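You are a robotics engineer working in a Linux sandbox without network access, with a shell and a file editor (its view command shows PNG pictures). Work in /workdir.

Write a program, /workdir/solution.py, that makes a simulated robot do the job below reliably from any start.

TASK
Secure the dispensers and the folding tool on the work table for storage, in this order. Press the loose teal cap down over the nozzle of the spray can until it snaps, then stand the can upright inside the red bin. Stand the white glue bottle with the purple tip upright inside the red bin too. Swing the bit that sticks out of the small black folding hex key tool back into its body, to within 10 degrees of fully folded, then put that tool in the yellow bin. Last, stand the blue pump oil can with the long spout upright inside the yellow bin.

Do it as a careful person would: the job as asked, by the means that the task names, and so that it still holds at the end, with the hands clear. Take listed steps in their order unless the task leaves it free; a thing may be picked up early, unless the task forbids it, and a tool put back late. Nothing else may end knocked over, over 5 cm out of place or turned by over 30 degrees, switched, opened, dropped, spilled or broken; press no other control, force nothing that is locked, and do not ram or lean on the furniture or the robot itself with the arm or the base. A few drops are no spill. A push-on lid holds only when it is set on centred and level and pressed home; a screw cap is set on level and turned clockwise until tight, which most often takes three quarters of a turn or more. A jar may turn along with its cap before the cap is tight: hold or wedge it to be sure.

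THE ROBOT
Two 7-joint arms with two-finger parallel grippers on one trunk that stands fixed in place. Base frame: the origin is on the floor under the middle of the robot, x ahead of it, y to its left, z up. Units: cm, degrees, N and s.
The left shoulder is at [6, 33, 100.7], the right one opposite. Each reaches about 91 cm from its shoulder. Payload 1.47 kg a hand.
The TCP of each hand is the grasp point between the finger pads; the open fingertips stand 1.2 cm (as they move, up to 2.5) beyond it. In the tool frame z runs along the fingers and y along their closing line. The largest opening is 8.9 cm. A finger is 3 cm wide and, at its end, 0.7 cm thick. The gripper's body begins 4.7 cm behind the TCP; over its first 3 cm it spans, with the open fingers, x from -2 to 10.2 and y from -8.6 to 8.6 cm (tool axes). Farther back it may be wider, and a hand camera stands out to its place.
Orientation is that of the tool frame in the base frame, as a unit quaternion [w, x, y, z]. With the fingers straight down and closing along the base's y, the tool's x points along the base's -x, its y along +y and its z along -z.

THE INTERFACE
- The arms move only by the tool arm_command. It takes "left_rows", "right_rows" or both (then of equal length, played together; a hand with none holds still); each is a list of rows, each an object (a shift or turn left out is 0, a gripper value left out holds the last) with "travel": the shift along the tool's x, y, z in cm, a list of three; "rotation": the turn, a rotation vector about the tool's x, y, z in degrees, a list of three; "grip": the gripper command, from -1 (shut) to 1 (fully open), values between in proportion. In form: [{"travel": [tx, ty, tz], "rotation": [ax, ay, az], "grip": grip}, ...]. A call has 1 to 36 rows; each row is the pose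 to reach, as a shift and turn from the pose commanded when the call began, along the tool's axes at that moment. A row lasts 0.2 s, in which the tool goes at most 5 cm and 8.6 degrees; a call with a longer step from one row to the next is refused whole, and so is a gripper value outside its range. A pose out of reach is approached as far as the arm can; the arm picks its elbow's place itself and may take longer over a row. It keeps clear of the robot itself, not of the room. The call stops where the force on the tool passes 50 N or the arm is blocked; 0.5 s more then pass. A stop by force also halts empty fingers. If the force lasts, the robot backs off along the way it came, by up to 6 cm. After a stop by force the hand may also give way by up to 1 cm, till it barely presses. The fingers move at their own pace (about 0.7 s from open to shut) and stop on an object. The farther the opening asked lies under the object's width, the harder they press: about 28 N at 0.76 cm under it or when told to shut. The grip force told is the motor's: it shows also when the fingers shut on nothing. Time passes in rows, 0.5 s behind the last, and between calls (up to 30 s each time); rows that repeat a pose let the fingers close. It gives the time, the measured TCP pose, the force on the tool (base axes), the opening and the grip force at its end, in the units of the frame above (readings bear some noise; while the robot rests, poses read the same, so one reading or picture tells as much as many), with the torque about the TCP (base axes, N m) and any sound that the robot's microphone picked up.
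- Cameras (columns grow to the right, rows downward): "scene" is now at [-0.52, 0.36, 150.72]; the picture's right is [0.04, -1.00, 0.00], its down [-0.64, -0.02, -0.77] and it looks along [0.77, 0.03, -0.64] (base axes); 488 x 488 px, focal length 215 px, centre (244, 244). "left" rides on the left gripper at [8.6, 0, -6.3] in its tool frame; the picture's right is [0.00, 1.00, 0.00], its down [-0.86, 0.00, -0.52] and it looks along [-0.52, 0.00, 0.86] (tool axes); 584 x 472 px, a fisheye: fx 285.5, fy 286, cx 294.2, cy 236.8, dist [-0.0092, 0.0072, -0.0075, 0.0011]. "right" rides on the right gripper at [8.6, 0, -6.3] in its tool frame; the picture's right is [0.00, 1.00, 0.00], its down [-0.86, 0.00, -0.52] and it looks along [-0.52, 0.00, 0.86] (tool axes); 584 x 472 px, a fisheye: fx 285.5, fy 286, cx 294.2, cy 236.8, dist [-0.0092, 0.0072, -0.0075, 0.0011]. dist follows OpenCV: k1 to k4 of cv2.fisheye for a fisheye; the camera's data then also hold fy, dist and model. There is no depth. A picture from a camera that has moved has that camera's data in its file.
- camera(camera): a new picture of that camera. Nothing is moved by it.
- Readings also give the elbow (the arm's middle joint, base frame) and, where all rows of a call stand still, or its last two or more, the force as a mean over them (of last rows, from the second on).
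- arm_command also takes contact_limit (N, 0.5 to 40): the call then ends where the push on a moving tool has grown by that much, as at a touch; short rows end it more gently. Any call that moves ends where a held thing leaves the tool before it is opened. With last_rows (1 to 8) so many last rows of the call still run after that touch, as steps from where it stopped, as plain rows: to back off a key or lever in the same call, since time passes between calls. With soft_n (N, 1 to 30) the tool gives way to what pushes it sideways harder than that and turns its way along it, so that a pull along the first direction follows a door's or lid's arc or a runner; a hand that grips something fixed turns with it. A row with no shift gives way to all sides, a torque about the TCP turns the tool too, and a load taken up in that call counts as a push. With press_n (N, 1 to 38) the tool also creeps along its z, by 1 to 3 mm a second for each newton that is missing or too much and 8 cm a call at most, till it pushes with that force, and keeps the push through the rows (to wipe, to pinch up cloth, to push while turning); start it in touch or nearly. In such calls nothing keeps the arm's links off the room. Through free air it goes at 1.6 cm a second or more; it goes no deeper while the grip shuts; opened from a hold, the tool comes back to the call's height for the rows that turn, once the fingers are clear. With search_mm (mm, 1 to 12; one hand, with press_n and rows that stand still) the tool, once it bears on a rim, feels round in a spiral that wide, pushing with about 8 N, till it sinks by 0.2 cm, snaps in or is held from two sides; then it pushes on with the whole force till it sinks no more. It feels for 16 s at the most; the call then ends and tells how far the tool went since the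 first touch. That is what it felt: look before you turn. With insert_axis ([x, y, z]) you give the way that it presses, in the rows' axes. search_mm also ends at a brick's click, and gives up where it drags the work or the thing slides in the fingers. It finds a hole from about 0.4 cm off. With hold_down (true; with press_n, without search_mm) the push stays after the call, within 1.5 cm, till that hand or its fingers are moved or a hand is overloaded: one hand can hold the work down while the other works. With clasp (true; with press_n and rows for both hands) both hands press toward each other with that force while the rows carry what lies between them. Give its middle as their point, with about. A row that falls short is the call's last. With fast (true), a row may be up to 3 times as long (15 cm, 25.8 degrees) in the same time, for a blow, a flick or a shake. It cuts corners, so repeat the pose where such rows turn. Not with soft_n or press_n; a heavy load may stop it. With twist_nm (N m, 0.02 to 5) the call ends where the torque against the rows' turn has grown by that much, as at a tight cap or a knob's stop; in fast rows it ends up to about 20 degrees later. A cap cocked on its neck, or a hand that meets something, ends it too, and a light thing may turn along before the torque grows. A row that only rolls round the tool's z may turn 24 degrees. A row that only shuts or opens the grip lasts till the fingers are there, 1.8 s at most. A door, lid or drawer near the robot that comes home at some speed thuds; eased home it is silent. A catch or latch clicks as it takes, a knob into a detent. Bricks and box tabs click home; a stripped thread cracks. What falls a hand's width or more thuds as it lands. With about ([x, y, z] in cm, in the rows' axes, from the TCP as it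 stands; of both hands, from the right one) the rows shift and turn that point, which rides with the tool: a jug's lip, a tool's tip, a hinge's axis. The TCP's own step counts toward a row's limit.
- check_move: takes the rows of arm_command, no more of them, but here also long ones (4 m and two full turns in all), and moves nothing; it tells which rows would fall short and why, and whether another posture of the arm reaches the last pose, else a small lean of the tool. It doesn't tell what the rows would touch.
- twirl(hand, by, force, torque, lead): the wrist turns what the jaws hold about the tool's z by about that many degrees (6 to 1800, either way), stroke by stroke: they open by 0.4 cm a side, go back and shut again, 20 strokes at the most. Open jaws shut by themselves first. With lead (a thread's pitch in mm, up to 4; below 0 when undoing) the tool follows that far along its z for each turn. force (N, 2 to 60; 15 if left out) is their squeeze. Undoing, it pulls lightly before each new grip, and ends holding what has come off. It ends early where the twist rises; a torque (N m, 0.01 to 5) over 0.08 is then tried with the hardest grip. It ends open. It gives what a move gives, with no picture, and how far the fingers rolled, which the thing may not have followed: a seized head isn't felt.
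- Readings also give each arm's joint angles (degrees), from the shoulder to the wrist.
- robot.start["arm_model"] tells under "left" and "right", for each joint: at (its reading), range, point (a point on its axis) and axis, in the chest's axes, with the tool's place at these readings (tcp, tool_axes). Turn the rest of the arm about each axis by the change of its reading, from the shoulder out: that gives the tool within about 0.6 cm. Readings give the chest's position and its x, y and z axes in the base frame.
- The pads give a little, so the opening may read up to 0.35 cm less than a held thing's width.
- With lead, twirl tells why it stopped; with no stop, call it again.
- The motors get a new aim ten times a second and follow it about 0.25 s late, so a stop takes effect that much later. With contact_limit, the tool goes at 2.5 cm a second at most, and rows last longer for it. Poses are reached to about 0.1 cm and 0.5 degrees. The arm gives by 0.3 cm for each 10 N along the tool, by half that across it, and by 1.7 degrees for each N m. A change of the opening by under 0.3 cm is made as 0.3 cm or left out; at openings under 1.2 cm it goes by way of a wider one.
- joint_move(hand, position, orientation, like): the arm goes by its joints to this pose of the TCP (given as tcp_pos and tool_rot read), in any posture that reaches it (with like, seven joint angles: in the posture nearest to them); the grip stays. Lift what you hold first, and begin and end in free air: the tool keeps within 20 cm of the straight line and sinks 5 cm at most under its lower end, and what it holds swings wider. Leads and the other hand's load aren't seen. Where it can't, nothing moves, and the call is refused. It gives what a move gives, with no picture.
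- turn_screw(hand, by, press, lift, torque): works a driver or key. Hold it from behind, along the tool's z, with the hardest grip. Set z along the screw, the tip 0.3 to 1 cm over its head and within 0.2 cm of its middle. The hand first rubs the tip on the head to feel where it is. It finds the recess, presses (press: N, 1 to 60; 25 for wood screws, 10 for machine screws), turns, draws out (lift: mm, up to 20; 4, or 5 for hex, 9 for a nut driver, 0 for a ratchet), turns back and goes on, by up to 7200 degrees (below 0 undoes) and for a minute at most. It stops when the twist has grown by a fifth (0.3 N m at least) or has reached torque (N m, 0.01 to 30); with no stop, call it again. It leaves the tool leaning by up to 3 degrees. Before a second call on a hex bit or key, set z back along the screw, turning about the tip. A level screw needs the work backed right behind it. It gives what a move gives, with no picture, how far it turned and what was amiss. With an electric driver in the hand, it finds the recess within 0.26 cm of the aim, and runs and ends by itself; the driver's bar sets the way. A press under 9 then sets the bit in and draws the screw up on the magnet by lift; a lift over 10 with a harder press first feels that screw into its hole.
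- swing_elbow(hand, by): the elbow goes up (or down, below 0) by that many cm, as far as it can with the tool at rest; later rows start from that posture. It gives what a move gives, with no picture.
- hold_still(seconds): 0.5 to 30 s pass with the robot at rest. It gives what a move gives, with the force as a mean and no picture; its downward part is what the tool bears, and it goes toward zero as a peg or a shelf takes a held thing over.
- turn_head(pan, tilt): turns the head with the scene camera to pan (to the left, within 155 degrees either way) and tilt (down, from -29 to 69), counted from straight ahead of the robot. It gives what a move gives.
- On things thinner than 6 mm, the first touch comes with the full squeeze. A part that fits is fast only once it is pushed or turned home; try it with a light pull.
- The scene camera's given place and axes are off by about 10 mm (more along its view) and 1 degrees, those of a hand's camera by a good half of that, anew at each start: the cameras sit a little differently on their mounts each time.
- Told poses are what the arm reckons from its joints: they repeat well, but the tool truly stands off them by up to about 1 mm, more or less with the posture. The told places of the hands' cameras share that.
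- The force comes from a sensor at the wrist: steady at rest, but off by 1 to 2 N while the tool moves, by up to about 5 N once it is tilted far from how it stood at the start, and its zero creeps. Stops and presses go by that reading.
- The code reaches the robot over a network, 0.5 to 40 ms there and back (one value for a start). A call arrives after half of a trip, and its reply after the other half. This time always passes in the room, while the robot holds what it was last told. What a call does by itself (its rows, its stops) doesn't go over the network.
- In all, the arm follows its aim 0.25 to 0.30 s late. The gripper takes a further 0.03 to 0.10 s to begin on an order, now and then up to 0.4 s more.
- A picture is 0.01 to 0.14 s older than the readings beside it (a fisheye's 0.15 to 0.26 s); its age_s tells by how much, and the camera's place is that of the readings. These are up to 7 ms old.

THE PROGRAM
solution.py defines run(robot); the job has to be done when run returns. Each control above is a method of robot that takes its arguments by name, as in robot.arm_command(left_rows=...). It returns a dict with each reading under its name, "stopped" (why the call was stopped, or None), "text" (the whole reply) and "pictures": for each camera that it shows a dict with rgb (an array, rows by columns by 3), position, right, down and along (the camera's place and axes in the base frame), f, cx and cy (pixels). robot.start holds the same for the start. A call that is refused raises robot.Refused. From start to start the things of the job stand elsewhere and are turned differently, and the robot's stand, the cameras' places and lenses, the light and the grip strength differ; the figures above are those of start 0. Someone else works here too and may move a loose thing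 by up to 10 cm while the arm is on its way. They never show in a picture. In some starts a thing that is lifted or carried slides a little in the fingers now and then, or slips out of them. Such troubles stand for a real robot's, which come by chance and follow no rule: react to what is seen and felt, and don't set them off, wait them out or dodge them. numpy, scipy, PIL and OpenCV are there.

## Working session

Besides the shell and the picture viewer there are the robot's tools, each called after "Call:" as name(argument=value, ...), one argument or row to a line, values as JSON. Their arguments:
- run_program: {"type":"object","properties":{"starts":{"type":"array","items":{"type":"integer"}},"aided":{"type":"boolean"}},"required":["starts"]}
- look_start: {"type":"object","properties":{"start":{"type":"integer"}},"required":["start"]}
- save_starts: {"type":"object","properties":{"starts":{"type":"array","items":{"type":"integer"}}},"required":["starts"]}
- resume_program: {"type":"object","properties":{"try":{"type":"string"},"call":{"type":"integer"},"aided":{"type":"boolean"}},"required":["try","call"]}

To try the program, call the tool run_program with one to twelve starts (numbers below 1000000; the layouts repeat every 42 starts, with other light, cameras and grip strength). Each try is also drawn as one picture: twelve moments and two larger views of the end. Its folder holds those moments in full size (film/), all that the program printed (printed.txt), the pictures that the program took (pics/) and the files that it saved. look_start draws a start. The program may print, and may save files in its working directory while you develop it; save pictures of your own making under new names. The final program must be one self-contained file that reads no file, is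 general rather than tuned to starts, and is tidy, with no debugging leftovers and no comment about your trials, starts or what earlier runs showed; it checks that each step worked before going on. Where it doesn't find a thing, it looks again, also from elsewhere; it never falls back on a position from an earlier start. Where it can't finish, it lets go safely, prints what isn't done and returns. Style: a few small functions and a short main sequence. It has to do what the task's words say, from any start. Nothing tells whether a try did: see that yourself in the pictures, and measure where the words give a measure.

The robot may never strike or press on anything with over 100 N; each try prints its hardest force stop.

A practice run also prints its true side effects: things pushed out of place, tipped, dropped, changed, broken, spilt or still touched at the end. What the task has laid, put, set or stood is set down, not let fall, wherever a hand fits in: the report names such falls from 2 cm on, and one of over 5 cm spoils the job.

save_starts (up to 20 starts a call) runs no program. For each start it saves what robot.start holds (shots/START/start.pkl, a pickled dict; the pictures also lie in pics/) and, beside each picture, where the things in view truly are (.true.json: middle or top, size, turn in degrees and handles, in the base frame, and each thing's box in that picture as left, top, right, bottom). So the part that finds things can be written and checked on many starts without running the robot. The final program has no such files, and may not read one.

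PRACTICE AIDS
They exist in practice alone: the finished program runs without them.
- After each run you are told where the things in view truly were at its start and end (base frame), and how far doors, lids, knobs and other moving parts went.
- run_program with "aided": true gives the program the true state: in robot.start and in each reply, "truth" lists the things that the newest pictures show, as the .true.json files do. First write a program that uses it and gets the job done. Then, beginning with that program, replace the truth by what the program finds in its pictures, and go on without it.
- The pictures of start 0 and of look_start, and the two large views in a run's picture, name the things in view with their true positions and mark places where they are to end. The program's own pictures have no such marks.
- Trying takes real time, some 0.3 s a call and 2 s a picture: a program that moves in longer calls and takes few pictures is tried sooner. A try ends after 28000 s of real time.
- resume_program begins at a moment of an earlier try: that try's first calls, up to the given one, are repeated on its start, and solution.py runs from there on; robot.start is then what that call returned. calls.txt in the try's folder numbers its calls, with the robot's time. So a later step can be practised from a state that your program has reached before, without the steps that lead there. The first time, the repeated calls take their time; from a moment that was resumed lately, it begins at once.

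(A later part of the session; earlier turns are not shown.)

View /tmp/m.png

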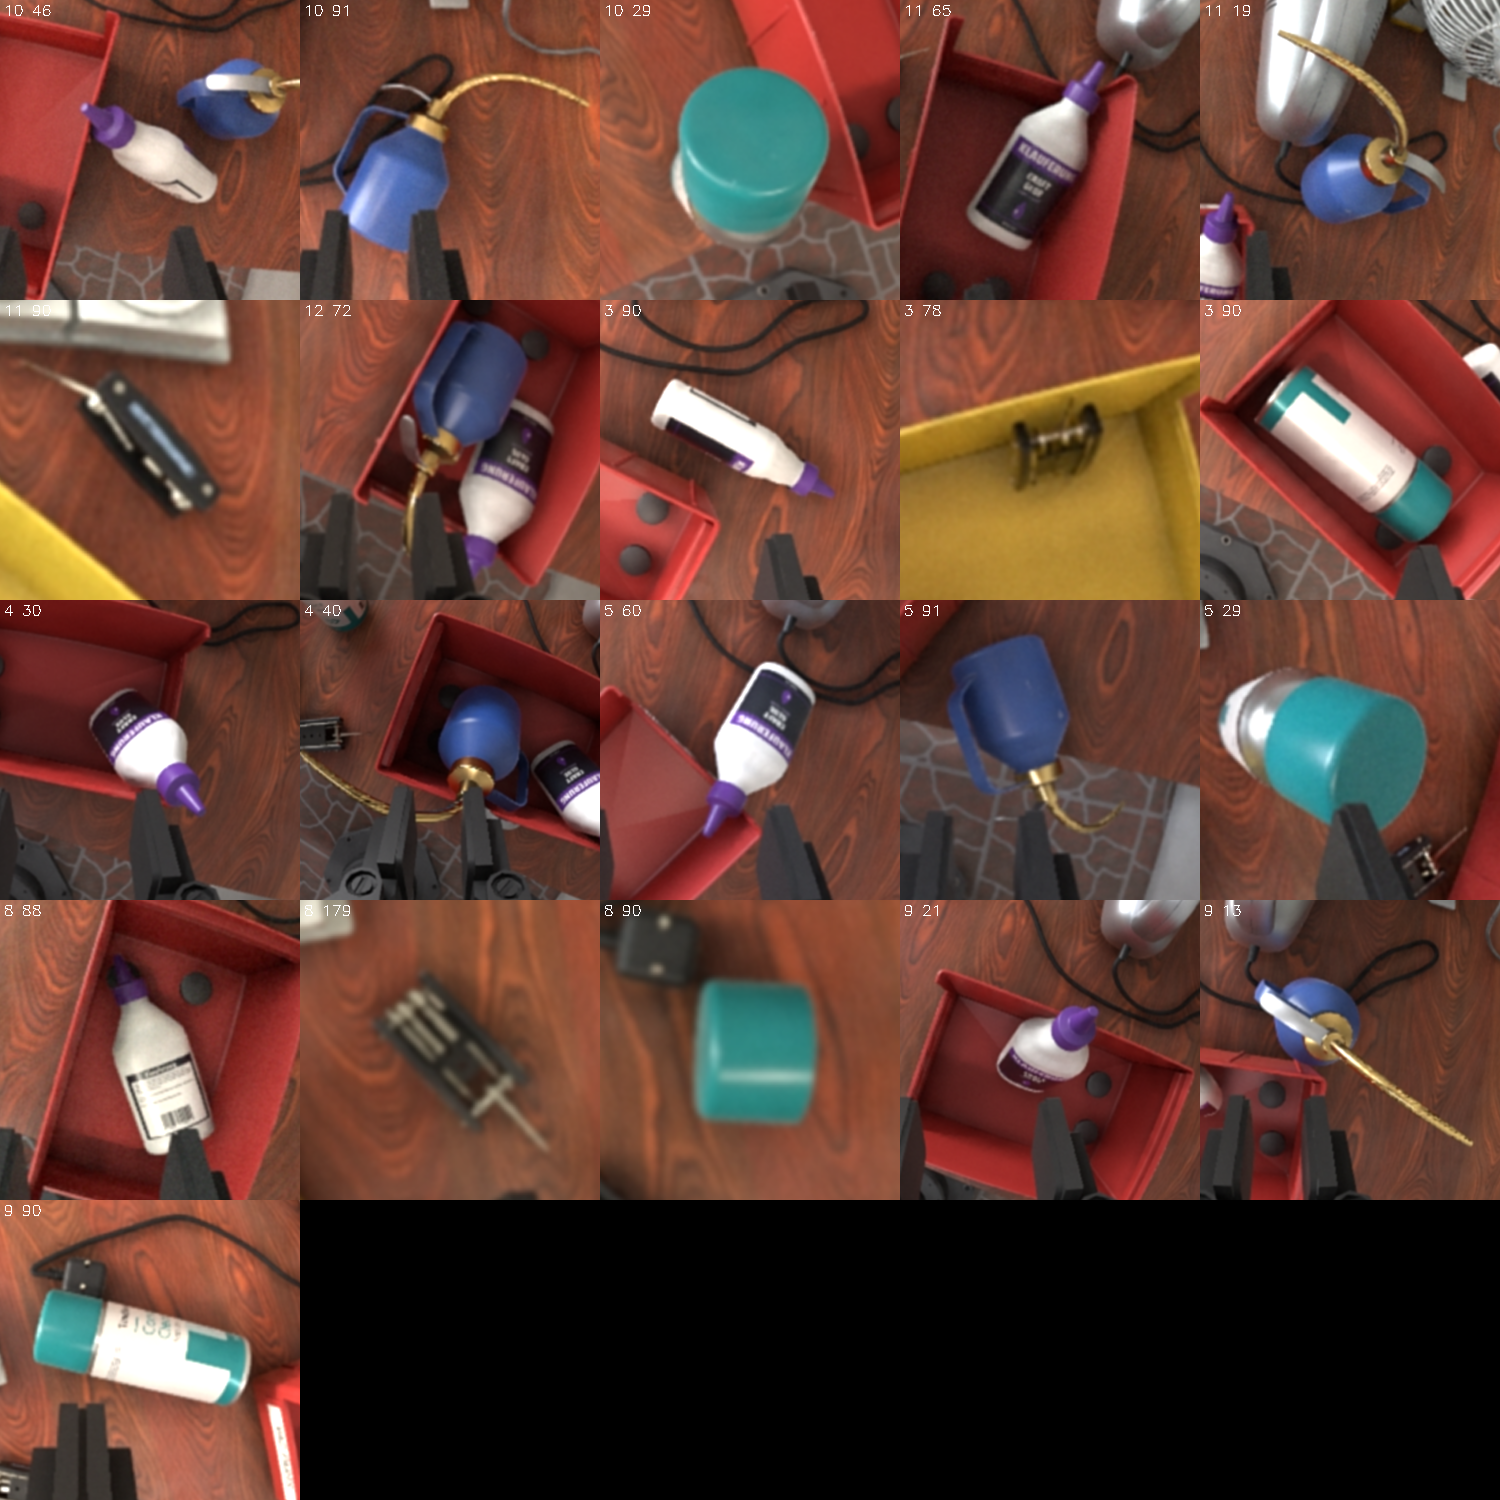

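```bash
cd /workdir; wc -l src/*.py; cat src/a_head.py src/b_view.py src/c_hand.py
```

```text
  113 src/a_head.py
  296 src/b_view.py
   24 src/c_hand.py
   63 src/d_arm.py
   87 src/e_rig.py
  177 src/f_plan.py
  153 src/g_bench.py
  369 src/h_job.py
 1282 total
"""Cap the spray can, fold the hex key tool and put four things away in two bins.

Lengths are in cm, angles in degrees; a pose is a 4 x 4 matrix in the base frame.
"""
import contextlib
import functools
import itertools
from collections import namedtuple

import cv2
import numpy as np
from scipy.ndimage import binary_fill_holes
from scipy.optimize import least_squares
from scipy.spatial import ConvexHull
from scipy.spatial.transform import Rotation, Slerp


class Trouble(Exception):
    """A step did not work."""


# ---------------------------------------------------------------- geometry

def shift(x=0.0, y=0.0, z=0.0):
    pose = np.eye(4)
    pose[:3, 3] = x, y, z
    return pose


def turn(x=0.0, y=0.0, z=0.0):
    pose = np.eye(4)
    pose[:3, :3] = Rotation.from_rotvec([x, y, z], degrees=True).as_matrix()
    return pose


def place(pose, points):
    """Points given in the frame of a pose (or of a stack of poses), in the outer frame."""
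    return np.asarray(points) @ np.swapaxes(pose[..., :3, :3], -1, -2) + pose[..., None, :3, 3]


def yaw_of(pose):
    return np.degrees(np.arctan2(pose[1, 0], pose[0, 0]))


def apart(a, b):
    return np.linalg.norm((a - b)[..., :3, 3], axis=-1)


def pointing(heading, tilt):
    """Fingers down, then raised by tilt toward heading, with the camera on the upper side."""
    return turn(z=heading) @ turn(y=-tilt) @ turn(x=180)


def lathe(*profile):
    """Points of a round body, from (radius, height) pairs."""
    angles = np.radians(np.arange(0, 360, 7.5))
    return np.array([(r * np.cos(a), r * np.sin(a), z) for r, z in profile for a in angles])


def tube(a, b):
    """Points of a piece of the oil can's spout."""
    ball = lathe(*((.38 * np.cos(t), .38 * np.sin(t)) for t in np.linspace(-1.5, 1.5, 7)))[::4]
    return np.vstack([ball + a, ball + b])


def block(*levels):
    """Corners of a box, from (half length, half width, height) triples."""
    return np.array([(a * i, b * j, z) for a, b, z in levels for i in (-1, 1) for j in (-1, 1)])


# ---------------------------------------------------------------- what things look like
# A thing's frame lies in the middle of its foot. Its x points to a bin's low front, to the
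# hex tool's hinge and to the oil can's handle.

HUES = {'red': (-14, 7, .55), 'wood': (7, 27, .33), 'brass': (27, 55, .3), 'yellow': (33, 55, .5),
        'teal': (155, 198, .25), 'blue': (208, 240, .28), 'purple': (255, 310, .28)}
CAP_SEAT = 13.0     # height of the cap's lower edge once it has snapped on
BIN_FLOOR = 0.4
ROUND = ('cap', 'can', 'capped can')
TARGETS = {'cap': 'can', 'capped can': 'red bin', 'glue': 'red bin', 'tool': 'yellow bin',
           'oil can': 'yellow bin'}
HINGE = np.array([3.35, 0.0, 1.1])
SPOUT = np.array([(-1, 0, 14.7), (-2, 0, 16.1), (-4, 0, 17.4), (-6, 0, 17.9), (-8, 0, 18.2),
                  (-10, 0, 18.2), (-11.8, 0, 18.2)])
BIN = [block((11.4, 7.1, 0), (11.55, 7.25, 6.6)), block((.1, 7.1, 0), (.4, 7.4, 12.5)) - [11.3, 0, 0],
       *(block((11.4, .1, 0), (11.7, .4, 12.5)) + [0, y, 0] for y in (-7, 7))]
SHOULDER = np.vstack([lathe((1.4, 12.9)), *(lathe((2.1, 7.5), (2.1, 9.3)) + [x, 0, 0] for x in (-1.2, 1.2))])
CAP = lathe((3.28, 0), (3.2, 4.35), (3.0, 4.6))

# Convex parts, each with its colour.
OUTLINES = {
    'cap': [('teal', CAP)],
    'can': [('tin', lathe((3.3, .2), (3.3, 12.6), (2.7, 13.6), (1.6, 14.6)))],
    'capped can': [('pale', lathe((3.3, .2), (3.3, CAP_SEAT))), ('teal', CAP + [0, 0, CAP_SEAT])],
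    'glue': [('purple', lathe((1.5, 13), (1.5, 14.7), (.2, 16.8))), ('pale', SHOULDER)],
    'tool': [('grey', block((3.6, 1.95, .7), (3.6, 1.95, 1.8)))],
    'oil can': [('blue', lathe((3.9, .2), (3.9, 7), (2, 9.3))),
                ('brass', lathe((1.95, 9.4), (1.95, 11.1))),
                ('brass', tube(*SPOUT[:2])), ('brass', tube(*SPOUT[3::2]))],
    'red bin': [('red', part) for part in BIN],
    'yellow bin': [('yellow', part) for part in BIN],
}
# Level cuts (colour, height, half length, half width); a cut as long as it is wide is round.
CUTS = {
    'cap': [('teal', .5, 3.2, 3.2), ('teal', 4.3, 3.2, 3.2)],
    'can': [('tin', 3, 3.2, 3.2), ('tin', 7, 3.2, 3.2), ('tin', 11, 3.2, 3.2), ('pale', 14, 2, 2)],
    'capped can': [('pale', 5, 3.2, 3.2), ('teal', 13.5, 3.2, 3.2), ('teal', 17.3, 3.2, 3.2)],
    'glue': [('purple', 13, 1.5, 1.5), ('purple', 14.6, 1.5, 1.5)],
    'tool': [('grey', 1.2, 3.8, 2), ('dark', 1.2, 3.8, 2)],
    'oil can': [('blue', 1, 3.8, 3.8), ('blue', 6.5, 3.8, 3.8)],
    'red bin': [('red', .5, 11.4, 7.1), ('red', 12, 11.7, 7.4)],
    'yellow bin': [('yellow', .5, 11.4, 7.1), ('yellow', 12, 11.7, 7.4)],
}


# ---------------------------------------------------------------- pictures

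class View:
    """A picture of a hand's fisheye camera, with its colour masks."""

    def __init__(self, picture, mount, opening, load=None):
        self.picture = picture
        self.focal = np.array([picture['f'], picture['fy']])
        self.centre = np.array([picture['cx'], picture['cy']])
        axes = np.column_stack([picture[key] for key in ('right', 'down', 'along')])
        self.told = shift(*picture['position'])
        self.told[:3, :3] = Rotation.from_matrix(axes).as_matrix()
        self.remount(mount)
        self.rgb = cv2.GaussianBlur(picture['rgb'].astype(np.float32) / 255, (0, 0), .7)
        self.seen = self.unhidden(opening, load)
        self.masks = self.colours()

    def remount(self, mount):
        """Correct the told camera pose by the mount's error (a shift and a turn)."""
        self.pose = self.told @ shift(*mount[:3]) @ turn(*mount[3:])
        self.origin = self.pose[:3, 3]

    def bend(self, angle):
        return angle * np.polyval([*self.picture['dist'][::-1], 1], angle ** 2)

    def lens(self, local):
        radius = np.hypot(local[..., 0], local[..., 1]) + 1e-9
        angle = np.minimum(np.arctan2(radius, local[..., 2]), 1.5)
        return local[..., :2] * (self.bend(angle) / radius)[..., None] * self.focal + self.centre - .5

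    def project(self, points):
        return self.lens((points - self.origin) @ self.pose[:3, :3])

    def rays(self, pixels):
        flat = (pixels + .5 - self.centre) / self.focal
        radius = np.linalg.norm(flat, axis=-1, keepdims=True) + 1e-9
        angles = np.linspace(0, 1.5, 600)
        angle = np.interp(radius, self.bend(angles), angles)
        return np.concatenate([flat / radius * np.sin(angle), np.cos(angle)], -1) @ self.pose[:3, :3].T

    def unhidden(self, opening, load):
        """Where the picture shows neither the lens's rim nor the hand or the points of its load."""
        rows, columns = self.rgb.shape[:2]
        seen = np.zeros((rows, columns), np.float32)
        cv2.circle(seen, tuple(int(c) for c in self.centre), 290, 1, -1)
        seen[int(.87 * rows):] = 0
        camera = shift(8.65, 0, -6.3) @ turn(y=-31.2) @ turn(z=90)
        for part in [*hand_parts(opening)[:6], *([] if load is None else [load])]:
            pixels = self.lens(place(np.linalg.inv(camera), part)).astype(np.int32)
            cv2.fillConvexPoly(seen, cv2.convexHull(pixels), 0)
        return cv2.erode(seen, np.ones((19, 29), np.uint8))

    def colours(self):
        hue, saturation, value = cv2.split(cv2.cvtColor(self.rgb, cv2.COLOR_RGB2HSV))
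        hue = (hue + 40) % 360 - 40
        masks = {name: (hue > low) & (hue <= high) & (saturation > least) & (value > .06)
                 for name, (low, high, least) in HUES.items()}
        level, depth = (np.median(x[masks['wood']]) if masks['wood'].any() else .5 for x in (value, saturation))
        in_bin, tint, light = (cv2.medianBlur(np.uint8(255 * x), 91) / 255
                               for x in (masks['yellow'], saturation, value))
        tinted = (in_bin > 0) & ((value < .58 * light) | (saturation < .72 * tint))
        masks['grey'] = (saturation < .33) | (value < .3 * level) | tinted
        masks['dark'] = (saturation < .42) & (value < .7 * level) | tinted & (value < light)
        masks['pale'] = (saturation < .72 * depth) & (value > .6 * level)
        masks['tin'] = masks['pale'] | masks['teal']
        return {name: mask * self.seen for name, mask in masks.items()}


def sample(image, pixels):
    pixels = pixels.astype(np.float32)
    return cv2.remap(image, pixels[..., 0], pixels[..., 1], cv2.INTER_LINEAR)


def share(views, colour, points):
    """For a 2-D array of points: in what share of the views each has this colour."""
    hits, seen = 0, .2
    for view in views:
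        pixels = view.project(points)
        hits = hits + sample(view.masks[colour], pixels)
        seen = seen + sample(view.seen, pixels)
    return hits / seen


def matches(views):
    """Pairs of views with the pixels that show the same spots."""
    sift = cv2.SIFT_create(2500, contrastThreshold=.015, enable_precise_upscale=True)
    features = []
    for view in views:
        grey = cv2.createCLAHE(3, (6, 6)).apply(cv2.cvtColor(view.picture['rgb'], cv2.COLOR_RGB2GRAY))
        keys, marks = sift.detectAndCompute(grey, view.seen.astype(np.uint8))
        features.append((view, np.array([key.pt for key in keys]), marks))
    for (a, at_a, marks_a), (b, at_b, marks_b) in itertools.combinations(features, 2):
        good = [(m.queryIdx, m.trainIdx) for m, n in cv2.BFMatcher().knnMatch(marks_a, marks_b, k=2)
                if m.distance < .75 * n.distance]
        if len(good) > 5:
            i, j = np.transpose(good)
            _, miss, far = triangulate(a, b, at_a[i], at_b[j])
            keep = (abs(miss) < 12) & (far > 12) & (far < 150)
            yield a, b, at_a[i[keep]], at_b[j[keep]]


def triangulate(a, b, pixels_a, pixels_b):
    """Where rays meet, by how many pixels they miss each other, and how far away."""
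    ray_a, ray_b, base = a.rays(pixels_a), b.rays(pixels_b), b.origin - a.origin
    normal = np.cross(ray_a, ray_b)
    square = (normal ** 2).sum(1) + 1e-9
    far_a = (np.cross(base, ray_b) * normal).sum(1) / square
    far_b = (np.cross(base, ray_a) * normal).sum(1) / square
    points = (a.origin + ray_a * far_a[:, None] + b.origin + ray_b * far_b[:, None]) / 2
    miss = normal @ base / np.sqrt(square) / np.hypot(far_a, far_b) * a.focal[0]
    return points, miss, np.minimum(far_a, far_b)


def calibrate(views):
    """The mount's error that makes one camera's views agree, and the spots they then show."""
    pairs = list(matches(views))

    def misses(mount):
        for view in views:
            view.remount(mount)
        return np.concatenate([triangulate(*pair)[1] for pair in pairs] + [mount / 2])

    mount = np.zeros(6)
    for scale in (2, .5):
        mount = least_squares(misses, mount, loss='cauchy', f_scale=scale).x
    agree = abs(misses(mount)[:-6]) < 1
    return mount, np.vstack([triangulate(*pair)[0] for pair in pairs])[agree]


def table_height(points):
    counts, edges = np.histogram(points[:, 2], np.arange(40, 100, .5))
    height = edges[np.argmax(np.convolve(counts, [1, 1, 1], 'same'))] + .25
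    for band in (1, .4):
        height = np.median(points[abs(points[:, 2] - height) < band, 2])
    return height


# ---------------------------------------------------------------- finding things

def stencil(length, width, yaw, cell):
    """Filters that take the mean of a cut's inside and of the rim round it."""
    half = int((np.hypot(length, width) + 2) / cell)
    x, y = np.mgrid[-half:half + 1, -half:half + 1] * cell
    c, s = np.cos(np.radians(yaw)), np.sin(np.radians(yaw))
    along, across = abs(c * x + s * y) - length, abs(c * y - s * x) - width
    out = np.hypot(x, y) - width if length == width else np.maximum(along, across)
    inside, rim = out < 0, (out > .3) & (out < 1.8)
    ends, sides = rim & (along > across), rim & (along <= across)
    return inside / inside.sum(), (ends / ends.sum() + sides / sides.sum()) / 2


def search(name, views, height, area, taken):
    """Upright poses in an area (x from, x to, y from, y to) that suit the views, the best first."""
    cell, solid = (.8, 4) if 'bin' in name else (.4, 0)
    x, y = np.meshgrid(np.arange(*area[:2], cell), np.arange(*area[2:], cell), indexing='ij')
    cuts = [(*(share(views, tint, np.dstack([x, y, 0 * x + height + z])) for tint in (colour, 'wood')), size)
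            for colour, z, *size in CUTS[name]]

    def score(yaw, own, table, size):
        inside, rim = stencil(*size, yaw, cell)
        return cv2.filter2D(own, -1, inside - rim) - solid * cv2.filter2D(table, -1, inside)

    yaws = np.arange(0, 180 if name == 'tool' or 'bin' in name else 1, 6)
    scores = np.array([sum(score(yaw, *cut) for cut in cuts) for yaw in yaws])
    for pose in taken:
        scores[:, np.hypot(x - pose[0, 3], y - pose[1, 3]) < 4.5] = -np.inf
    least = scores.max() - .5 * abs(scores.max())
    for _ in range(4):
        k, i, j = np.unravel_index(np.argmax(scores), scores.shape)
        if scores[k, i, j] >= least:
            yield shift(x[i, j], y[i, j], height) @ turn(z=yaws[k])
        alike = abs((yaws - yaws[k] + 90) % 180 - 90) < 45
        scores[alike[:, None, None] & (np.hypot(x - x[i, j], y - y[i, j]) < 5)] = -np.inf


def contour(view, pose, points):
    """Evenly spread points of a convex part's outline, in the thing's own frame."""
    local = place(pose, points) - view.origin
    axes = np.linalg.svd(local.mean(0)[None])[2]
    flat = local @ axes.T
    corners = points[ConvexHull(flat[:, 1:] / flat[:, :1]).vertices]
    corners = np.vstack([corners, corners[:1]])
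    run = np.r_[0, np.cumsum(np.linalg.norm(np.diff(corners, axis=0), axis=1))]
    return np.column_stack([np.interp(np.linspace(0, run[-1], 90, endpoint=False), run, column)
                            for column in corners.T])


def outline(view, pose, parts):
    """Points of the outline that convex parts have together, their pixels and their normals there."""
    rims = np.array([contour(view, pose, points) for points in parts])
    pixels = view.project(place(pose, rims))
    normals = (np.roll(pixels, 1, 1) - np.roll(pixels, -1, 1))[..., ::-1] * [1, -1]
    normals /= np.linalg.norm(normals, axis=2, keepdims=True) + 1e-9
    normals *= np.sign(((pixels - pixels.mean(1, keepdims=True)) * normals).sum((1, 2), keepdims=True))
    covered = np.zeros(view.seen.shape, np.uint8)
    for polygon in pixels:
        cv2.fillPoly(covered, [polygon.round().astype(np.int32)], 1)
    outer = sample(covered, pixels + 2.5 * normals) == 0
    return rims[outer], pixels[outer], normals[outer]


def edges(view, pose, colour, parts, window):
    """Outline points, their normals in the picture and the colour's edge near each of them."""
    rim, pixels, normals = outline(view, pose, [points for tint, points in parts if tint == colour])
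    steps = np.arange(-window - 3, window + 3.1, .5)
    lines = pixels[:, None] + steps[:, None] * normals[:, None]
    rgb, mask = sample(view.rgb, lines), sample(view.masks[colour], lines)
    contrast = np.linalg.norm(rgb[:, 8:-4] - rgb[:, 4:-8], axis=2)
    border = np.clip(mask[:, :-12] - mask[:, 12:], 0, 1)
    best = np.argmax(contrast * (border + .1) * np.exp(-.5 * (steps[6:-6] / window) ** 2), axis=1)
    each = np.arange(len(rim))
    seen = sample(view.seen, lines).min(1) > .5
    keep = seen & (border[each, best] > .5)
    return rim[keep], normals[keep], lines[each, best + 6][keep], seen.sum()


def fit(parts, pose, views, free):
    """Move a pose along its free axes (0-2 shifts, 3-5 turns) onto the edges in the views.

    Gives the pose and the share of the visible outline that lies on an edge.
    """
    def moved(values):
        step = np.zeros(6)
        step[list(free)] = values
        return pose @ shift(*step[:3]) @ turn(*step[3:] * 10)

    def misses(values):
        trial = moved(values)
        return np.concatenate([((view.project(place(trial, rim)) - edge) * normals).sum(1)
                               for view, rim, normals, edge, _ in found] + [values])

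    for window in (10, 6, 3, 2):
        found = [(view, *edges(view, pose, colour, parts, window)) for view in views for colour in dict(parts)]
        result = least_squares(misses, np.zeros(len(free)), loss='cauchy', f_scale=window / 3)
        pose = moved(result.x)
    return pose, (abs(result.fun[:-len(free)]) < 2).sum() / (sum(part[-1] for part in found) + 20)


def bit_sign(views, pose):
    """How plainly the views show a thin line where the tool's bit would stick out."""
    x, y = np.mgrid[4.5:6.8:.15, -1.05:.66:.05]
    signs = []
    for view in views:
        pixels = view.project(place(pose, np.dstack([x, y, 0 * x + HINGE[2]])))
        light = np.log(sample(view.rgb, pixels) + .06)
        rise, fall = light[:, 7:-7] - light[:, :-14], light[:, 7:-7] - light[:, 14:]
        ridge = np.linalg.norm(np.minimum(abs(rise), abs(fall)) * (rise * fall > 0), axis=2)
        if sample(view.seen, pixels[:, 7:-7]).min() > .5:
            signs.append(np.median(ridge, 0).max())
    return np.mean(signs or [0])


def front_sign(view, pose, colour):
    """How plainly a view shows a bin's front: its label from outside, its notch from inside."""
    z, y = np.meshgrid([2, 4.6, 9, 11], np.arange(-4.5, 4.6, .5), indexing='ij')
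    pixels = view.project(place(pose, np.dstack([0 * y + 11.6, y, z])))
    foot, label, notch, top = sample(view.masks[colour], pixels)
    ahead = (np.linalg.inv(pose) @ view.pose)[0, 3] - 11.6
    signs = foot * notch * (1 - label) if ahead > 0 else label * (1 - notch) * (1 - top)
    return (signs * sample(view.seen, pixels).min(0)).mean() * min(abs(ahead) / 15, 1)


def facing(name, pose, views):
    """How well the views agree with the way that a thing is turned."""
    if name == 'tool':
        return bit_sign(views, pose)
    if name == 'oil can':
        return share(views, 'brass', place(pose, np.linspace(SPOUT[:-1], SPOUT[1:], 4))).mean()
    if name == 'glue':
        ends, sides = share(views, 'pale', place(pose, [block((2.7, .7, 9.3)), block((.7, 2.7, 9.3))]))
        return (ends - sides).mean()
    return np.mean([front_sign(view, pose, name.split()[0]) for view in views])


def recognise(name, views, height, area, taken, expected=None):
    """A thing's pose in the views, and the share of its outline that they show there."""
    def kept(pose):
        return 0 if expected is None else .05 * (angle(pose, expected) < 45) + .1 * (apart(pose, expected) < 2)

    def best(guesses):
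        fits = [fit(OUTLINES[name], guess, views, free) for guess in guesses]
        return max(fits, key=lambda found: found[1] + kept(found[0]))

    free = (0, 1) if name in ROUND else (0, 1, 3, 4, 5) if name == 'oil can' else (0, 1, 5)
    guesses = list(search(name, views, height, area, taken))
    if name in ('oil can', 'glue'):
        pose = fit(OUTLINES[name][:1], guesses[0], views, (0, 1))[0]
        guesses = [max((pose @ turn(z=yaw) for yaw in range(0, 360, 2)), key=lambda p: facing(name, p, views))]
    pose, quality = best(guesses + [expected] * (expected is not None))
    if 'bin' in name:
        pose, quality = best(pose @ shift(x) @ turn(z=yaw) for x in (0, -2.5, 2.5) for yaw in (0, 180))
    if name not in (*ROUND, 'oil can'):
        pose = max(pose, pose @ turn(z=180), key=lambda p: facing(name, p, views) + kept(p))
    return pose, quality


def finger_reach(opening):
    """How far the fingertips stand beyond the TCP; they swing out as they shut."""
    return np.sqrt(5.5 ** 2 - (opening / 2 - .9) ** 2) - 3.0


def hand_parts(opening):
    """The hand as convex parts of eight corners each, in the tool frame; the fingers come first."""
    def level(x0, x1, y0, y1, z):
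        return [(x0, y0, z), (x0, y1, z), (x1, y0, z), (x1, y1, z)]

    pad, tip, knee = opening / 2, finger_reach(opening), 5.6 + opening / 3
    finger = [level(-1.5, 1.5, pad, pad + .75, tip) + level(-1.5, 1.5, pad, pad + 1.6, tip - 1.6),
              level(-1.5, 1.5, pad, pad + 1.6, tip - 1.6) + level(-1.5, 1.5, pad, pad + 1.8, tip - 4.6),
              level(-1.2, 1.2, pad, pad + 1.8, tip - 4.6) + level(-1.2, 1.2, 2, knee, tip - 7.2)]
    body = [level(-2.6, 2.7, -5, 5, -4.6) + level(-3, 3.2, -5.3, 5.3, -9.5),
            level(-3, 3.2, -5.3, 5.3, -9.5) + level(-3.8, 3.8, -4.4, 4.4, -15),
            level(-1.2, 1.2, -knee, knee, tip - 7.2) + level(-1.2, 1.2, -5.5, 5.5, -9.5),
            level(-6, -3, -2, 2, -8.1) + level(-6, -3, -2, 2, -12),
            level(8.8, 10, -1.8, 1.8, -6.2) + level(6.7, 11.4, -1.8, 1.8, -9.3),
            level(3, 10, -1.5, 1.5, -10.1) + level(3, 8, -1.5, 1.5, -12.5),
            level(-4.5, 4.5, -4.5, 4.5, -15) + level(-5.5, 5.5, -5.5, 5.5, -28)]
    return np.concatenate([finger, np.array(finger) * [1, -1, 1], body])
```

```bash
cd /workdir; cat src/d_arm.py src/e_rig.py src/f_plan.py
```

```text
@functools.cache
def hand_points(opening):
    """Points on the hand's skin, close enough together to test for collisions."""
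    skin = []
    for part in hand_parts(opening):
        grid = part.reshape(2, 2, 2, 3)
        for axis in range(3):
            near, far = grid.take(0, axis), grid.take(1, axis)
            grid = np.linspace(near, far, 2 + int(abs(far - near).max() / 1.2), axis=axis)
        skin += [grid.take([0, -1], axis).reshape(-1, 3) for axis in range(3)]
    return np.unique(np.vstack(skin).round(2), axis=0)


class Arm:
    """The kinematics of one arm, held with its elbow up."""

    def __init__(self, start, hand):
        model = start['arm_model'][hand]
        chest, tool = shift(*start['chest position']), shift(*model['tcp'])
        chest[:3, :3] = np.transpose(start['chest axes'])
        tool[:3, :3] = Rotation.from_matrix(np.transpose(model['tool_axes'])).as_matrix()
        self.at, self.tool = np.array(model['at']), chest @ tool
        self.points = place(chest, model['point'])
        self.axes = np.array(model['axis']) @ chest[:3, :3].T
        self.sign = np.sign(self.points[0, 1])

    def azimuth(self, pose):
        offset = pose[..., :3, 3] - self.points[0]
        return np.degrees(np.arctan2(offset[..., 1], offset[..., 0]))

    def forward(self, joints):
        """Tool poses and Jacobians for a stack of joint angles."""
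        pose, points, axes = np.tile(np.eye(4), (len(joints), 1, 1)), [], []
        for point, axis, angles in zip(self.points, self.axes, (joints - self.at).T):
            points.append(place(pose, [point])[:, 0])
            axes.append(pose[:, :3, :3] @ axis)
            step = np.tile(np.eye(4), (len(joints), 1, 1))
            step[:, :3, :3] = Rotation.from_rotvec(np.outer(angles, axis), degrees=True).as_matrix()
            step[:, :3, 3] = point - step[:, :3, :3] @ point
            pose = pose @ step
        pose = pose @ self.tool
        swing = np.cross(axes, pose[:, :3, 3] - np.array(points)) / 30
        return pose, np.concatenate([swing, axes], 2).transpose(1, 2, 0)

    def solve(self, poses):
        """Joint angles for a stack of poses, and their margin to stops and singular postures."""
        joints = np.tile([0., 20, 0, 100, 0, 70, 0], (len(poses), 1))
        joints[:, 0] = self.azimuth(poses) * self.axes[0, 2]
        for _ in range(24):
            now, jacobian = self.forward(joints)
            jacobian[:, :, 2] = 0
            twist = Rotation.from_matrix(poses[:, :3, :3] @ now[:, :3, :3].transpose(0, 2, 1))
            error = np.c_[(poses - now)[:, :3, 3] / 30, twist.as_rotvec()]
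            normal = jacobian.transpose(0, 2, 1) @ jacobian + 1e-3 * np.eye(7)
            step = np.linalg.solve(normal, jacobian.transpose(0, 2, 1) @ error[..., None])[..., 0]
            joints += np.degrees(step) / np.maximum(1, 2.5 * abs(step).max(1, keepdims=True))
        joints = (joints + 180) % 360 - 180
        j = joints.T
        margin = np.min([j[1] + 70, j[3] - 30, 160 - j[3], 110 - abs(j[4]), j[5] - 10, 150 - j[5],
                         172 - abs(j[6]), 2 * (22 + self.sign * poses[:, 1, 3])], 0)
        return joints, np.where(np.linalg.norm(error, axis=1) < .005, margin, -99)


# ---------------------------------------------------------------- moving

def angle(a, b):
    """By how much two poses, or stacks of poses, are turned against each other."""
    return np.degrees(np.arccos(np.clip(((a * b)[..., :3, :3].sum((-1, -2)) - 1) / 2, -1, 1)))


def mileage(poses):
    """How far along a way each of its poses lies; a turn of 1.7 degrees counts as a cm."""
    steps = np.maximum(apart(poses[1:], poses[:-1]), angle(poses[1:], poses[:-1]) / 1.7)
    return np.r_[0, np.cumsum(steps + 1e-5)]


def spread(poses, count):
    """So many evenly spaced poses on the straight ways from the first of the poses to the last."""
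    marks, found = mileage(poses), np.tile(np.eye(4), (count, 1, 1))
    at = np.linspace(0, marks[-1], count)
    found[:, :3, :3] = Slerp(marks, Rotation.from_matrix(poses[:, :3, :3]))(at).as_matrix()
    found[:, :3, 3] = np.transpose([np.interp(at, marks, line) for line in poses[:, :3, 3].T])
    return found


def path(poses, step=4.0):
    """Rows that lead through the poses, at most step cm apart."""
    poses = np.array(poses)
    return spread(poses, int(mileage(poses)[-1] / step) + 2)[1:]


class Hand:
    """One arm with its gripper and its camera."""

    def __init__(self, robot, side):
        self.robot, self.side, self.arm = robot, side, Arm(robot.start, side)
        self.mount, self.heard = np.zeros(6), ''
        self.load = None    # the name of what the hand holds, and its grasp
        self.sag = 0        # how much lower than gripped it may hang
        self.read(robot.start)

    def read(self, reply):
        w, *xyz = reply[self.side + '_tool_rot']
        self.pose = shift(*reply[self.side + '_tcp_pos'])
        self.pose[:3, :3] = Rotation.from_quat([*xyz, w]).as_matrix()
        self.opening, self.reply = reply[self.side + '_grip_width'], reply
        self.force = np.array(reply[self.side + '_ft_force'])
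        self.heard += reply['text'].partition('heard:')[2]
        return reply['stopped']

    def command(self, rows, **options):
        return self.read(self.robot.arm_command(**{self.side + '_rows': rows}, **options))

    def follow(self, rows, **options):
        """Go through the poses, one in each row; gives the reason if the arm was stopped."""
        for first in range(0, len(rows), 36):
            steps = np.linalg.inv(self.pose) @ rows[first:first + 36]
            twists = Rotation.from_matrix(steps[:, :3, :3]).as_rotvec(degrees=True)
            stopped = self.command([{'travel': pose[:3, 3].tolist(), 'rotation': twist.tolist()}
                                    for pose, twist in zip(steps, twists)], **options)
            if stopped:
                return stopped

    def glide(self, *poses, step=4.0, **options):
        return self.follow(path([self.pose, *poses], step), **options)

    def swing(self, pose):
        """Go by the joints to a pose in free air."""
        *xyz, w = Rotation.from_matrix(pose[:3, :3]).as_quat()
        joints = self.arm.solve(pose[None])[0][0]
        try:
            return self.read(self.robot.joint_move(hand=self.side, position=pose[:3, 3].tolist(),
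                                                   orientation=[w, *xyz], like=joints.tolist()))
        except self.robot.Refused:
            way = self.arm.forward(np.linspace(self.reply[self.side + '_joint angles'], joints, 16))[0]
            way[:, 2, 3] = np.maximum(way[:, 2, 3], min(self.pose[2, 3], pose[2, 3]))
            return self.glide(*way[1:-1], pose)

    def grip(self, opening):
        self.command([{'grip': float(np.clip(opening / 8.89 * 2 - 1, -1, 1))}])

    def rest(self):
        self.read(self.robot.hold_still(seconds=.5))

    def look(self, hidden=None):
        self.rest()
        picture = self.robot.camera(camera=self.side)['pictures'][self.side]
        return View(picture, self.mount, self.opening, hidden)


# ---------------------------------------------------------------- planning

# The room a thing takes, as upright rounded boxes: x, y, half length, half width, radius, top.
WALLS = [(0, 7.4, 11.5, .4, 0, 12.6), (0, -7.4, 11.5, .4, 0, 12.6), (-11.2, 0, .8, 7.4, 0, 12.6),
         (11.5, 0, .4, 7.4, 0, 6.8), (11.5, 6.6, .4, 1, 0, 12.6), (11.5, -6.6, .4, 1, 0, 12.6)]
SOLIDS = {
    'cap': [(0, 0, 0, 0, 3.3, 4.6)],
    'can': [(0, 0, 0, 0, 3.35, 16.2)],
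    'capped can': [(0, 0, 0, 0, 3.35, 17.6)],
    'glue': [(0, 0, 0, 0, 3.4, 12.5), (0, 0, 0, 0, 1.5, 17.5)],
    'tool': [(0, 0, 4.1, 2.1, 0, 2.3), (6, 0, 2, 0, .4, 1.5)],
    'oil can': [(0, 0, 0, 0, 3.9, 9), (3, 0, 3, 0, .8, 13.2), (-6, 0, 6, 0, .6, 18.7)],
    'red bin': WALLS + [(-8.3, 0, 0, 4, 1.7, 1.5)],
    'yellow bin': WALLS,
}
# The points of a carried thing that may meet something.
BULK = {
    'cap': lathe((3.3, 0), (3.3, 4.6)),
    'can': lathe((3.35, 0), (2, 0), (3.35, 13), (1, 16.2)),
    'capped can': lathe((3.35, 0), (2, 0), (3.35, 17.6)),
    'glue': np.vstack([lathe((2.2, 0), (2.2, 10), (.2, 17.5)) + [x, 0, 0] for x in (-1.2, 1.2)]),
    'tool': np.mgrid[-4.1:4.1:9j, -2.05:2.05:5j, 0:2.2:2j].reshape(3, -1).T,
    'oil can': np.vstack([lathe((3.9, 0), (2.5, 0), (3.9, 7)), SPOUT - [0, 0, .4],
                          block((.2, .7, 2.4), (.2, .7, 12)) + [6.5, 0, 0]]),
}
HOVER = 6.5     # a hand comes down straight from so far above a grasp
OVER_BIN = 15.5     # and from so far above a place in a bin
LOW = 2.8       # a load is carried so far above whatever is under it
CLEAR = 27      # so far above the table a hand is over everything

Grasp = namedtuple('Grasp', 'pose width cost')


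def grasp_at(x, lowest, heading, tilt, width, cost=0.0):
    """A grasp whose fingertips come down to the height lowest."""
    drop = finger_reach(width) * np.cos(np.radians(tilt)) + 1.5 * np.sin(np.radians(tilt))
    return Grasp(shift(x, 0, lowest + drop) @ pointing(heading, tilt), width, cost + tilt / 200)


GRASPS = {
    'cap': [grasp_at(0, .7, 0, tilt, 6.2) for tilt in (0, 15, 30, 45)],
    'can': [grasp_at(0, 10.3, 0, tilt, 6.6) for tilt in (0, 20)],
    'capped can': [grasp_at(0, lowest, 0, tilt, 6.6)
                   for lowest, tilt in ((11.6, 0), (11.9, 15), (12.3, 30), (12.6, 40))],
    'glue': [grasp_at(-1.2, 7.9, 0, 30, 4.2), grasp_at(-.6, 7.5, 0, 45, 4.2), grasp_at(0, 11.2, 0, 0, 3.2, .5),
             grasp_at(-.6, 10.6, 0, 15, 3.4, .4), grasp_at(-.6, 9.9, 0, 30, 3.7, .3)]
    + [grasp_at(0, 12.9, heading, tilt, 3, 1.5) for heading in (0, 60, 120) for tilt in (10, 40)],
    'tool': [grasp_at(x, .4, heading, tilt, 4.1)
             for x, heading in ((.7, 0), (-.7, 180)) for tilt in (0, 10, 20, 30)],
    'oil can': [grasp_at(-1.6, lowest, 0, tilt, .9) for lowest, tilt in ((13, 0), (13, 15), (13.7, 30))]
    + [grasp_at(-1.6, lowest, 180, tilt, .9) for lowest, tilt in ((13, 0), (12.7, 15), (12.4, 30), (12.2, 45))]
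    + [grasp_at(.5, 9.55, 180, tilt, 3.9, 1.2) for tilt in (35, 50)],
}
PRESSES = [Grasp(shift(z=17.7) @ pointing(0, tilt) @ shift(min(tilt, 1.5), 0, -finger_reach(0)), 0, tilt / 100)
           for tilt in (0, 15, 30, 45)]


def options(pairs):
    """A stack of poses and their costs."""
    poses, costs = zip(*pairs)
    return np.array(poses), np.array(costs, float)


def stances(name, pose):
    """Poses as which a thing may be taken: it is round, or it rights itself between the pads."""
    if name in ROUND:
        return options((pose @ turn(z=yaw), 0) for yaw in range(0, 360, 10))
    return options((pose @ turn(z=side + yaw), abs(yaw) / 15)
                   for side in ((0, 180) if name == 'glue' else (0,)) for yaw in range(-24, 25, 8))


def slots(name, pose):
    """Poses for a thing on or in its target; they leave room for the thing that follows."""
    if name == 'cap':
        return stances(name, pose @ shift(z=CAP_SEAT))
    floor = pose @ shift(z=BIN_FLOOR)
    if name == 'tool':
        return options((floor @ shift(x, y, 4.1 * np.sin(np.radians(abs(dip)))) @ turn(z=yaw) @ turn(y=dip),
                        abs(dip) / 40 - abs(x) / 15)
                       for x in (-4, 4.5, 5.5) for y in (-1.8, -.9, 0, .9, 1.8)
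                       for yaw in range(0, 360, 15) for dip in (-10, 0, 10))
    if name == 'oil can':
        pairs = [(shift(x, y) @ turn(z=yaw)) for x in (-5.5, -4.5, -3.5, 3.5, 4.5, 5.5, 6.3)
                 for y in (-1.5, 0, 1.5) for yaw in range(0, 360, 12)]
        return options((floor @ spot, max(0, *abs(place(spot, SPOUT)[-1, :2]) - [11, 6.8]) / 5) for spot in pairs)
    xs = (6.2, 6.8) if name == 'capped can' else (-2.4, -1.7)
    return options((floor @ shift(x, y) @ turn(z=yaw), abs(y) / 20)
                   for x in xs for y in (-2, 0, 2) for yaw in range(0, 360, 15))


def room(points, things, wall):
    """For each row of points, how far it stays from the things and the wall (3 cm at most)."""
    gaps = np.minimum(points[..., 1] - wall, 3)
    for name, pose in things.items():
        near = (points[..., 2] < pose[2, 3] + 22) & (abs(points[..., 0] - pose[0, 3]) < 17) \
            & (abs(points[..., 1] - pose[1, 3]) < 17)
        x, y, z = place(np.linalg.inv(pose), points[near]).T
        for at_x, at_y, length, width, radius, top in SOLIDS[name]:
            aside = np.hypot(np.maximum(abs(x - at_x) - length, 0), np.maximum(abs(y - at_y) - width, 0))
            gaps[near] = np.minimum(gaps[near], np.maximum(aside - radius, z - top))
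    return gaps.min(-1)


def rate(arm, choices, grasp, skin, things, wall, hover=HOVER):
    """The poses in which a hand can hold a thing at these choices, and their merits."""
    poses, merits = choices[0] @ grasp.pose, -choices[1] - grasp.cost
    margin = np.full(len(poses), 20.)
    for rise in (hover, 0):
        margin = np.minimum(margin, arm.solve(shift(z=rise) @ poses)[1])
        poses, merits, margin = poses[margin > 0], merits[margin > 0], margin[margin > 0]
        if not len(poses):
            return poses, merits
    points = place(poses, skin).astype(np.float32)
    gaps = room(points, things, wall)
    beyond = np.maximum(points[..., 0].max(1) - poses[:, 0, 3] - 6, 0)
    merits += 2 * np.sqrt(np.clip(gaps, 0, 2)) + margin / 25 - beyond / 25
    return poses[gaps > .35], merits[gaps > .35]


def best_move(starts, goals):
    """The merit and the two poses of the best move from rated starts to rated goals, or None."""
    a, b = starts[0][:, None], goals[0][None]
    merits = starts[1][:, None] + goals[1] - angle(a, b) / 120 - apart(a, b) / 60
    if merits.size:
        i, j = np.unravel_index(np.argmax(merits), merits.shape)
        return merits[i, j], starts[0][i], goals[0][j]


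def skin_of(name, grasp, opening):
    """The points of a hand and of the thing that it carries."""
    return np.vstack([hand_points(opening), place(np.linalg.inv(grasp.pose), BULK[name])])


def column(arm, pose, top):
    """Poses from a pose up to the height top, drawn in or out as far as the arm needs."""
    heights = np.linspace(0, top - pose[2, 3], 2 + int(abs(top - pose[2, 3]) / 4))[1:]
    bearing = np.radians(arm.azimuth(pose))
    pulls = sorted(np.arange(-15, 26), key=abs)
    poses = np.array([[shift(-pull * np.cos(bearing), -pull * np.sin(bearing), height) @ pose
                       for pull in pulls] for height in heights])
    margins = arm.solve(poses.reshape(-1, 4, 4))[1].reshape(len(heights), -1)
    needed = np.minimum(np.minimum(heights - HOVER, 6)[:, None], margins.max(1, keepdims=True))
    return [row[np.argmax(fine)] for row, fine in zip(poses, margins >= needed)]


def arc(arm, a, b):
    """Poses from a to b that turn about the upright the way round that the wrist allows."""
    def heading(pose):
        return (yaw_of(pose @ turn(z=90)) + 90 - arm.azimuth(pose) + 180) % 360 - 180 + arm.azimuth(pose)

    swing = heading(b) - heading(a)
    unturned = spread(np.array([a, spun(b, -swing)]), 50)
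    return np.array([spun(pose, yaw) for pose, yaw in zip(unturned, np.linspace(0, swing, 50))])


def spun(pose, yaw):
    """A pose turned about the upright through its own origin."""
    return shift(*pose[:3, 3]) @ turn(z=yaw) @ shift(*-pose[:3, 3]) @ pose


def shortfall(poses, skin, skyline):
    """How much higher each pose would have to be for its skin to stay over a skyline."""
    points = place(poses, skin)
    cells = np.clip((points[..., :2] - GRID[0, 0]).round().astype(int), 0, np.subtract(skyline.shape, 1))
    return (skyline[cells[..., 0], cells[..., 1]] - points[..., 2]).max(1)


def low_way(poses, skin, skyline):
    """Rows along the poses that keep as low as the skyline lets them and come down straight at the end."""
    way, heights = poses.copy(), poses[:, 2, 3] + shortfall(poses, skin, skyline)
    way[:, 2, 3] = 0
    marks = mileage(way)
    heights[[0, -1]] = np.maximum(heights, poses[:, 2, 3])[[0, -1]]
    way[:, 2, 3] = (heights - 2 * np.maximum(abs(marks[:, None] - marks) - 1, 0)).max(1)
    return np.concatenate([path([poses[0], *way]), way[-1:], path([way[-1], poses[-1]])])
```

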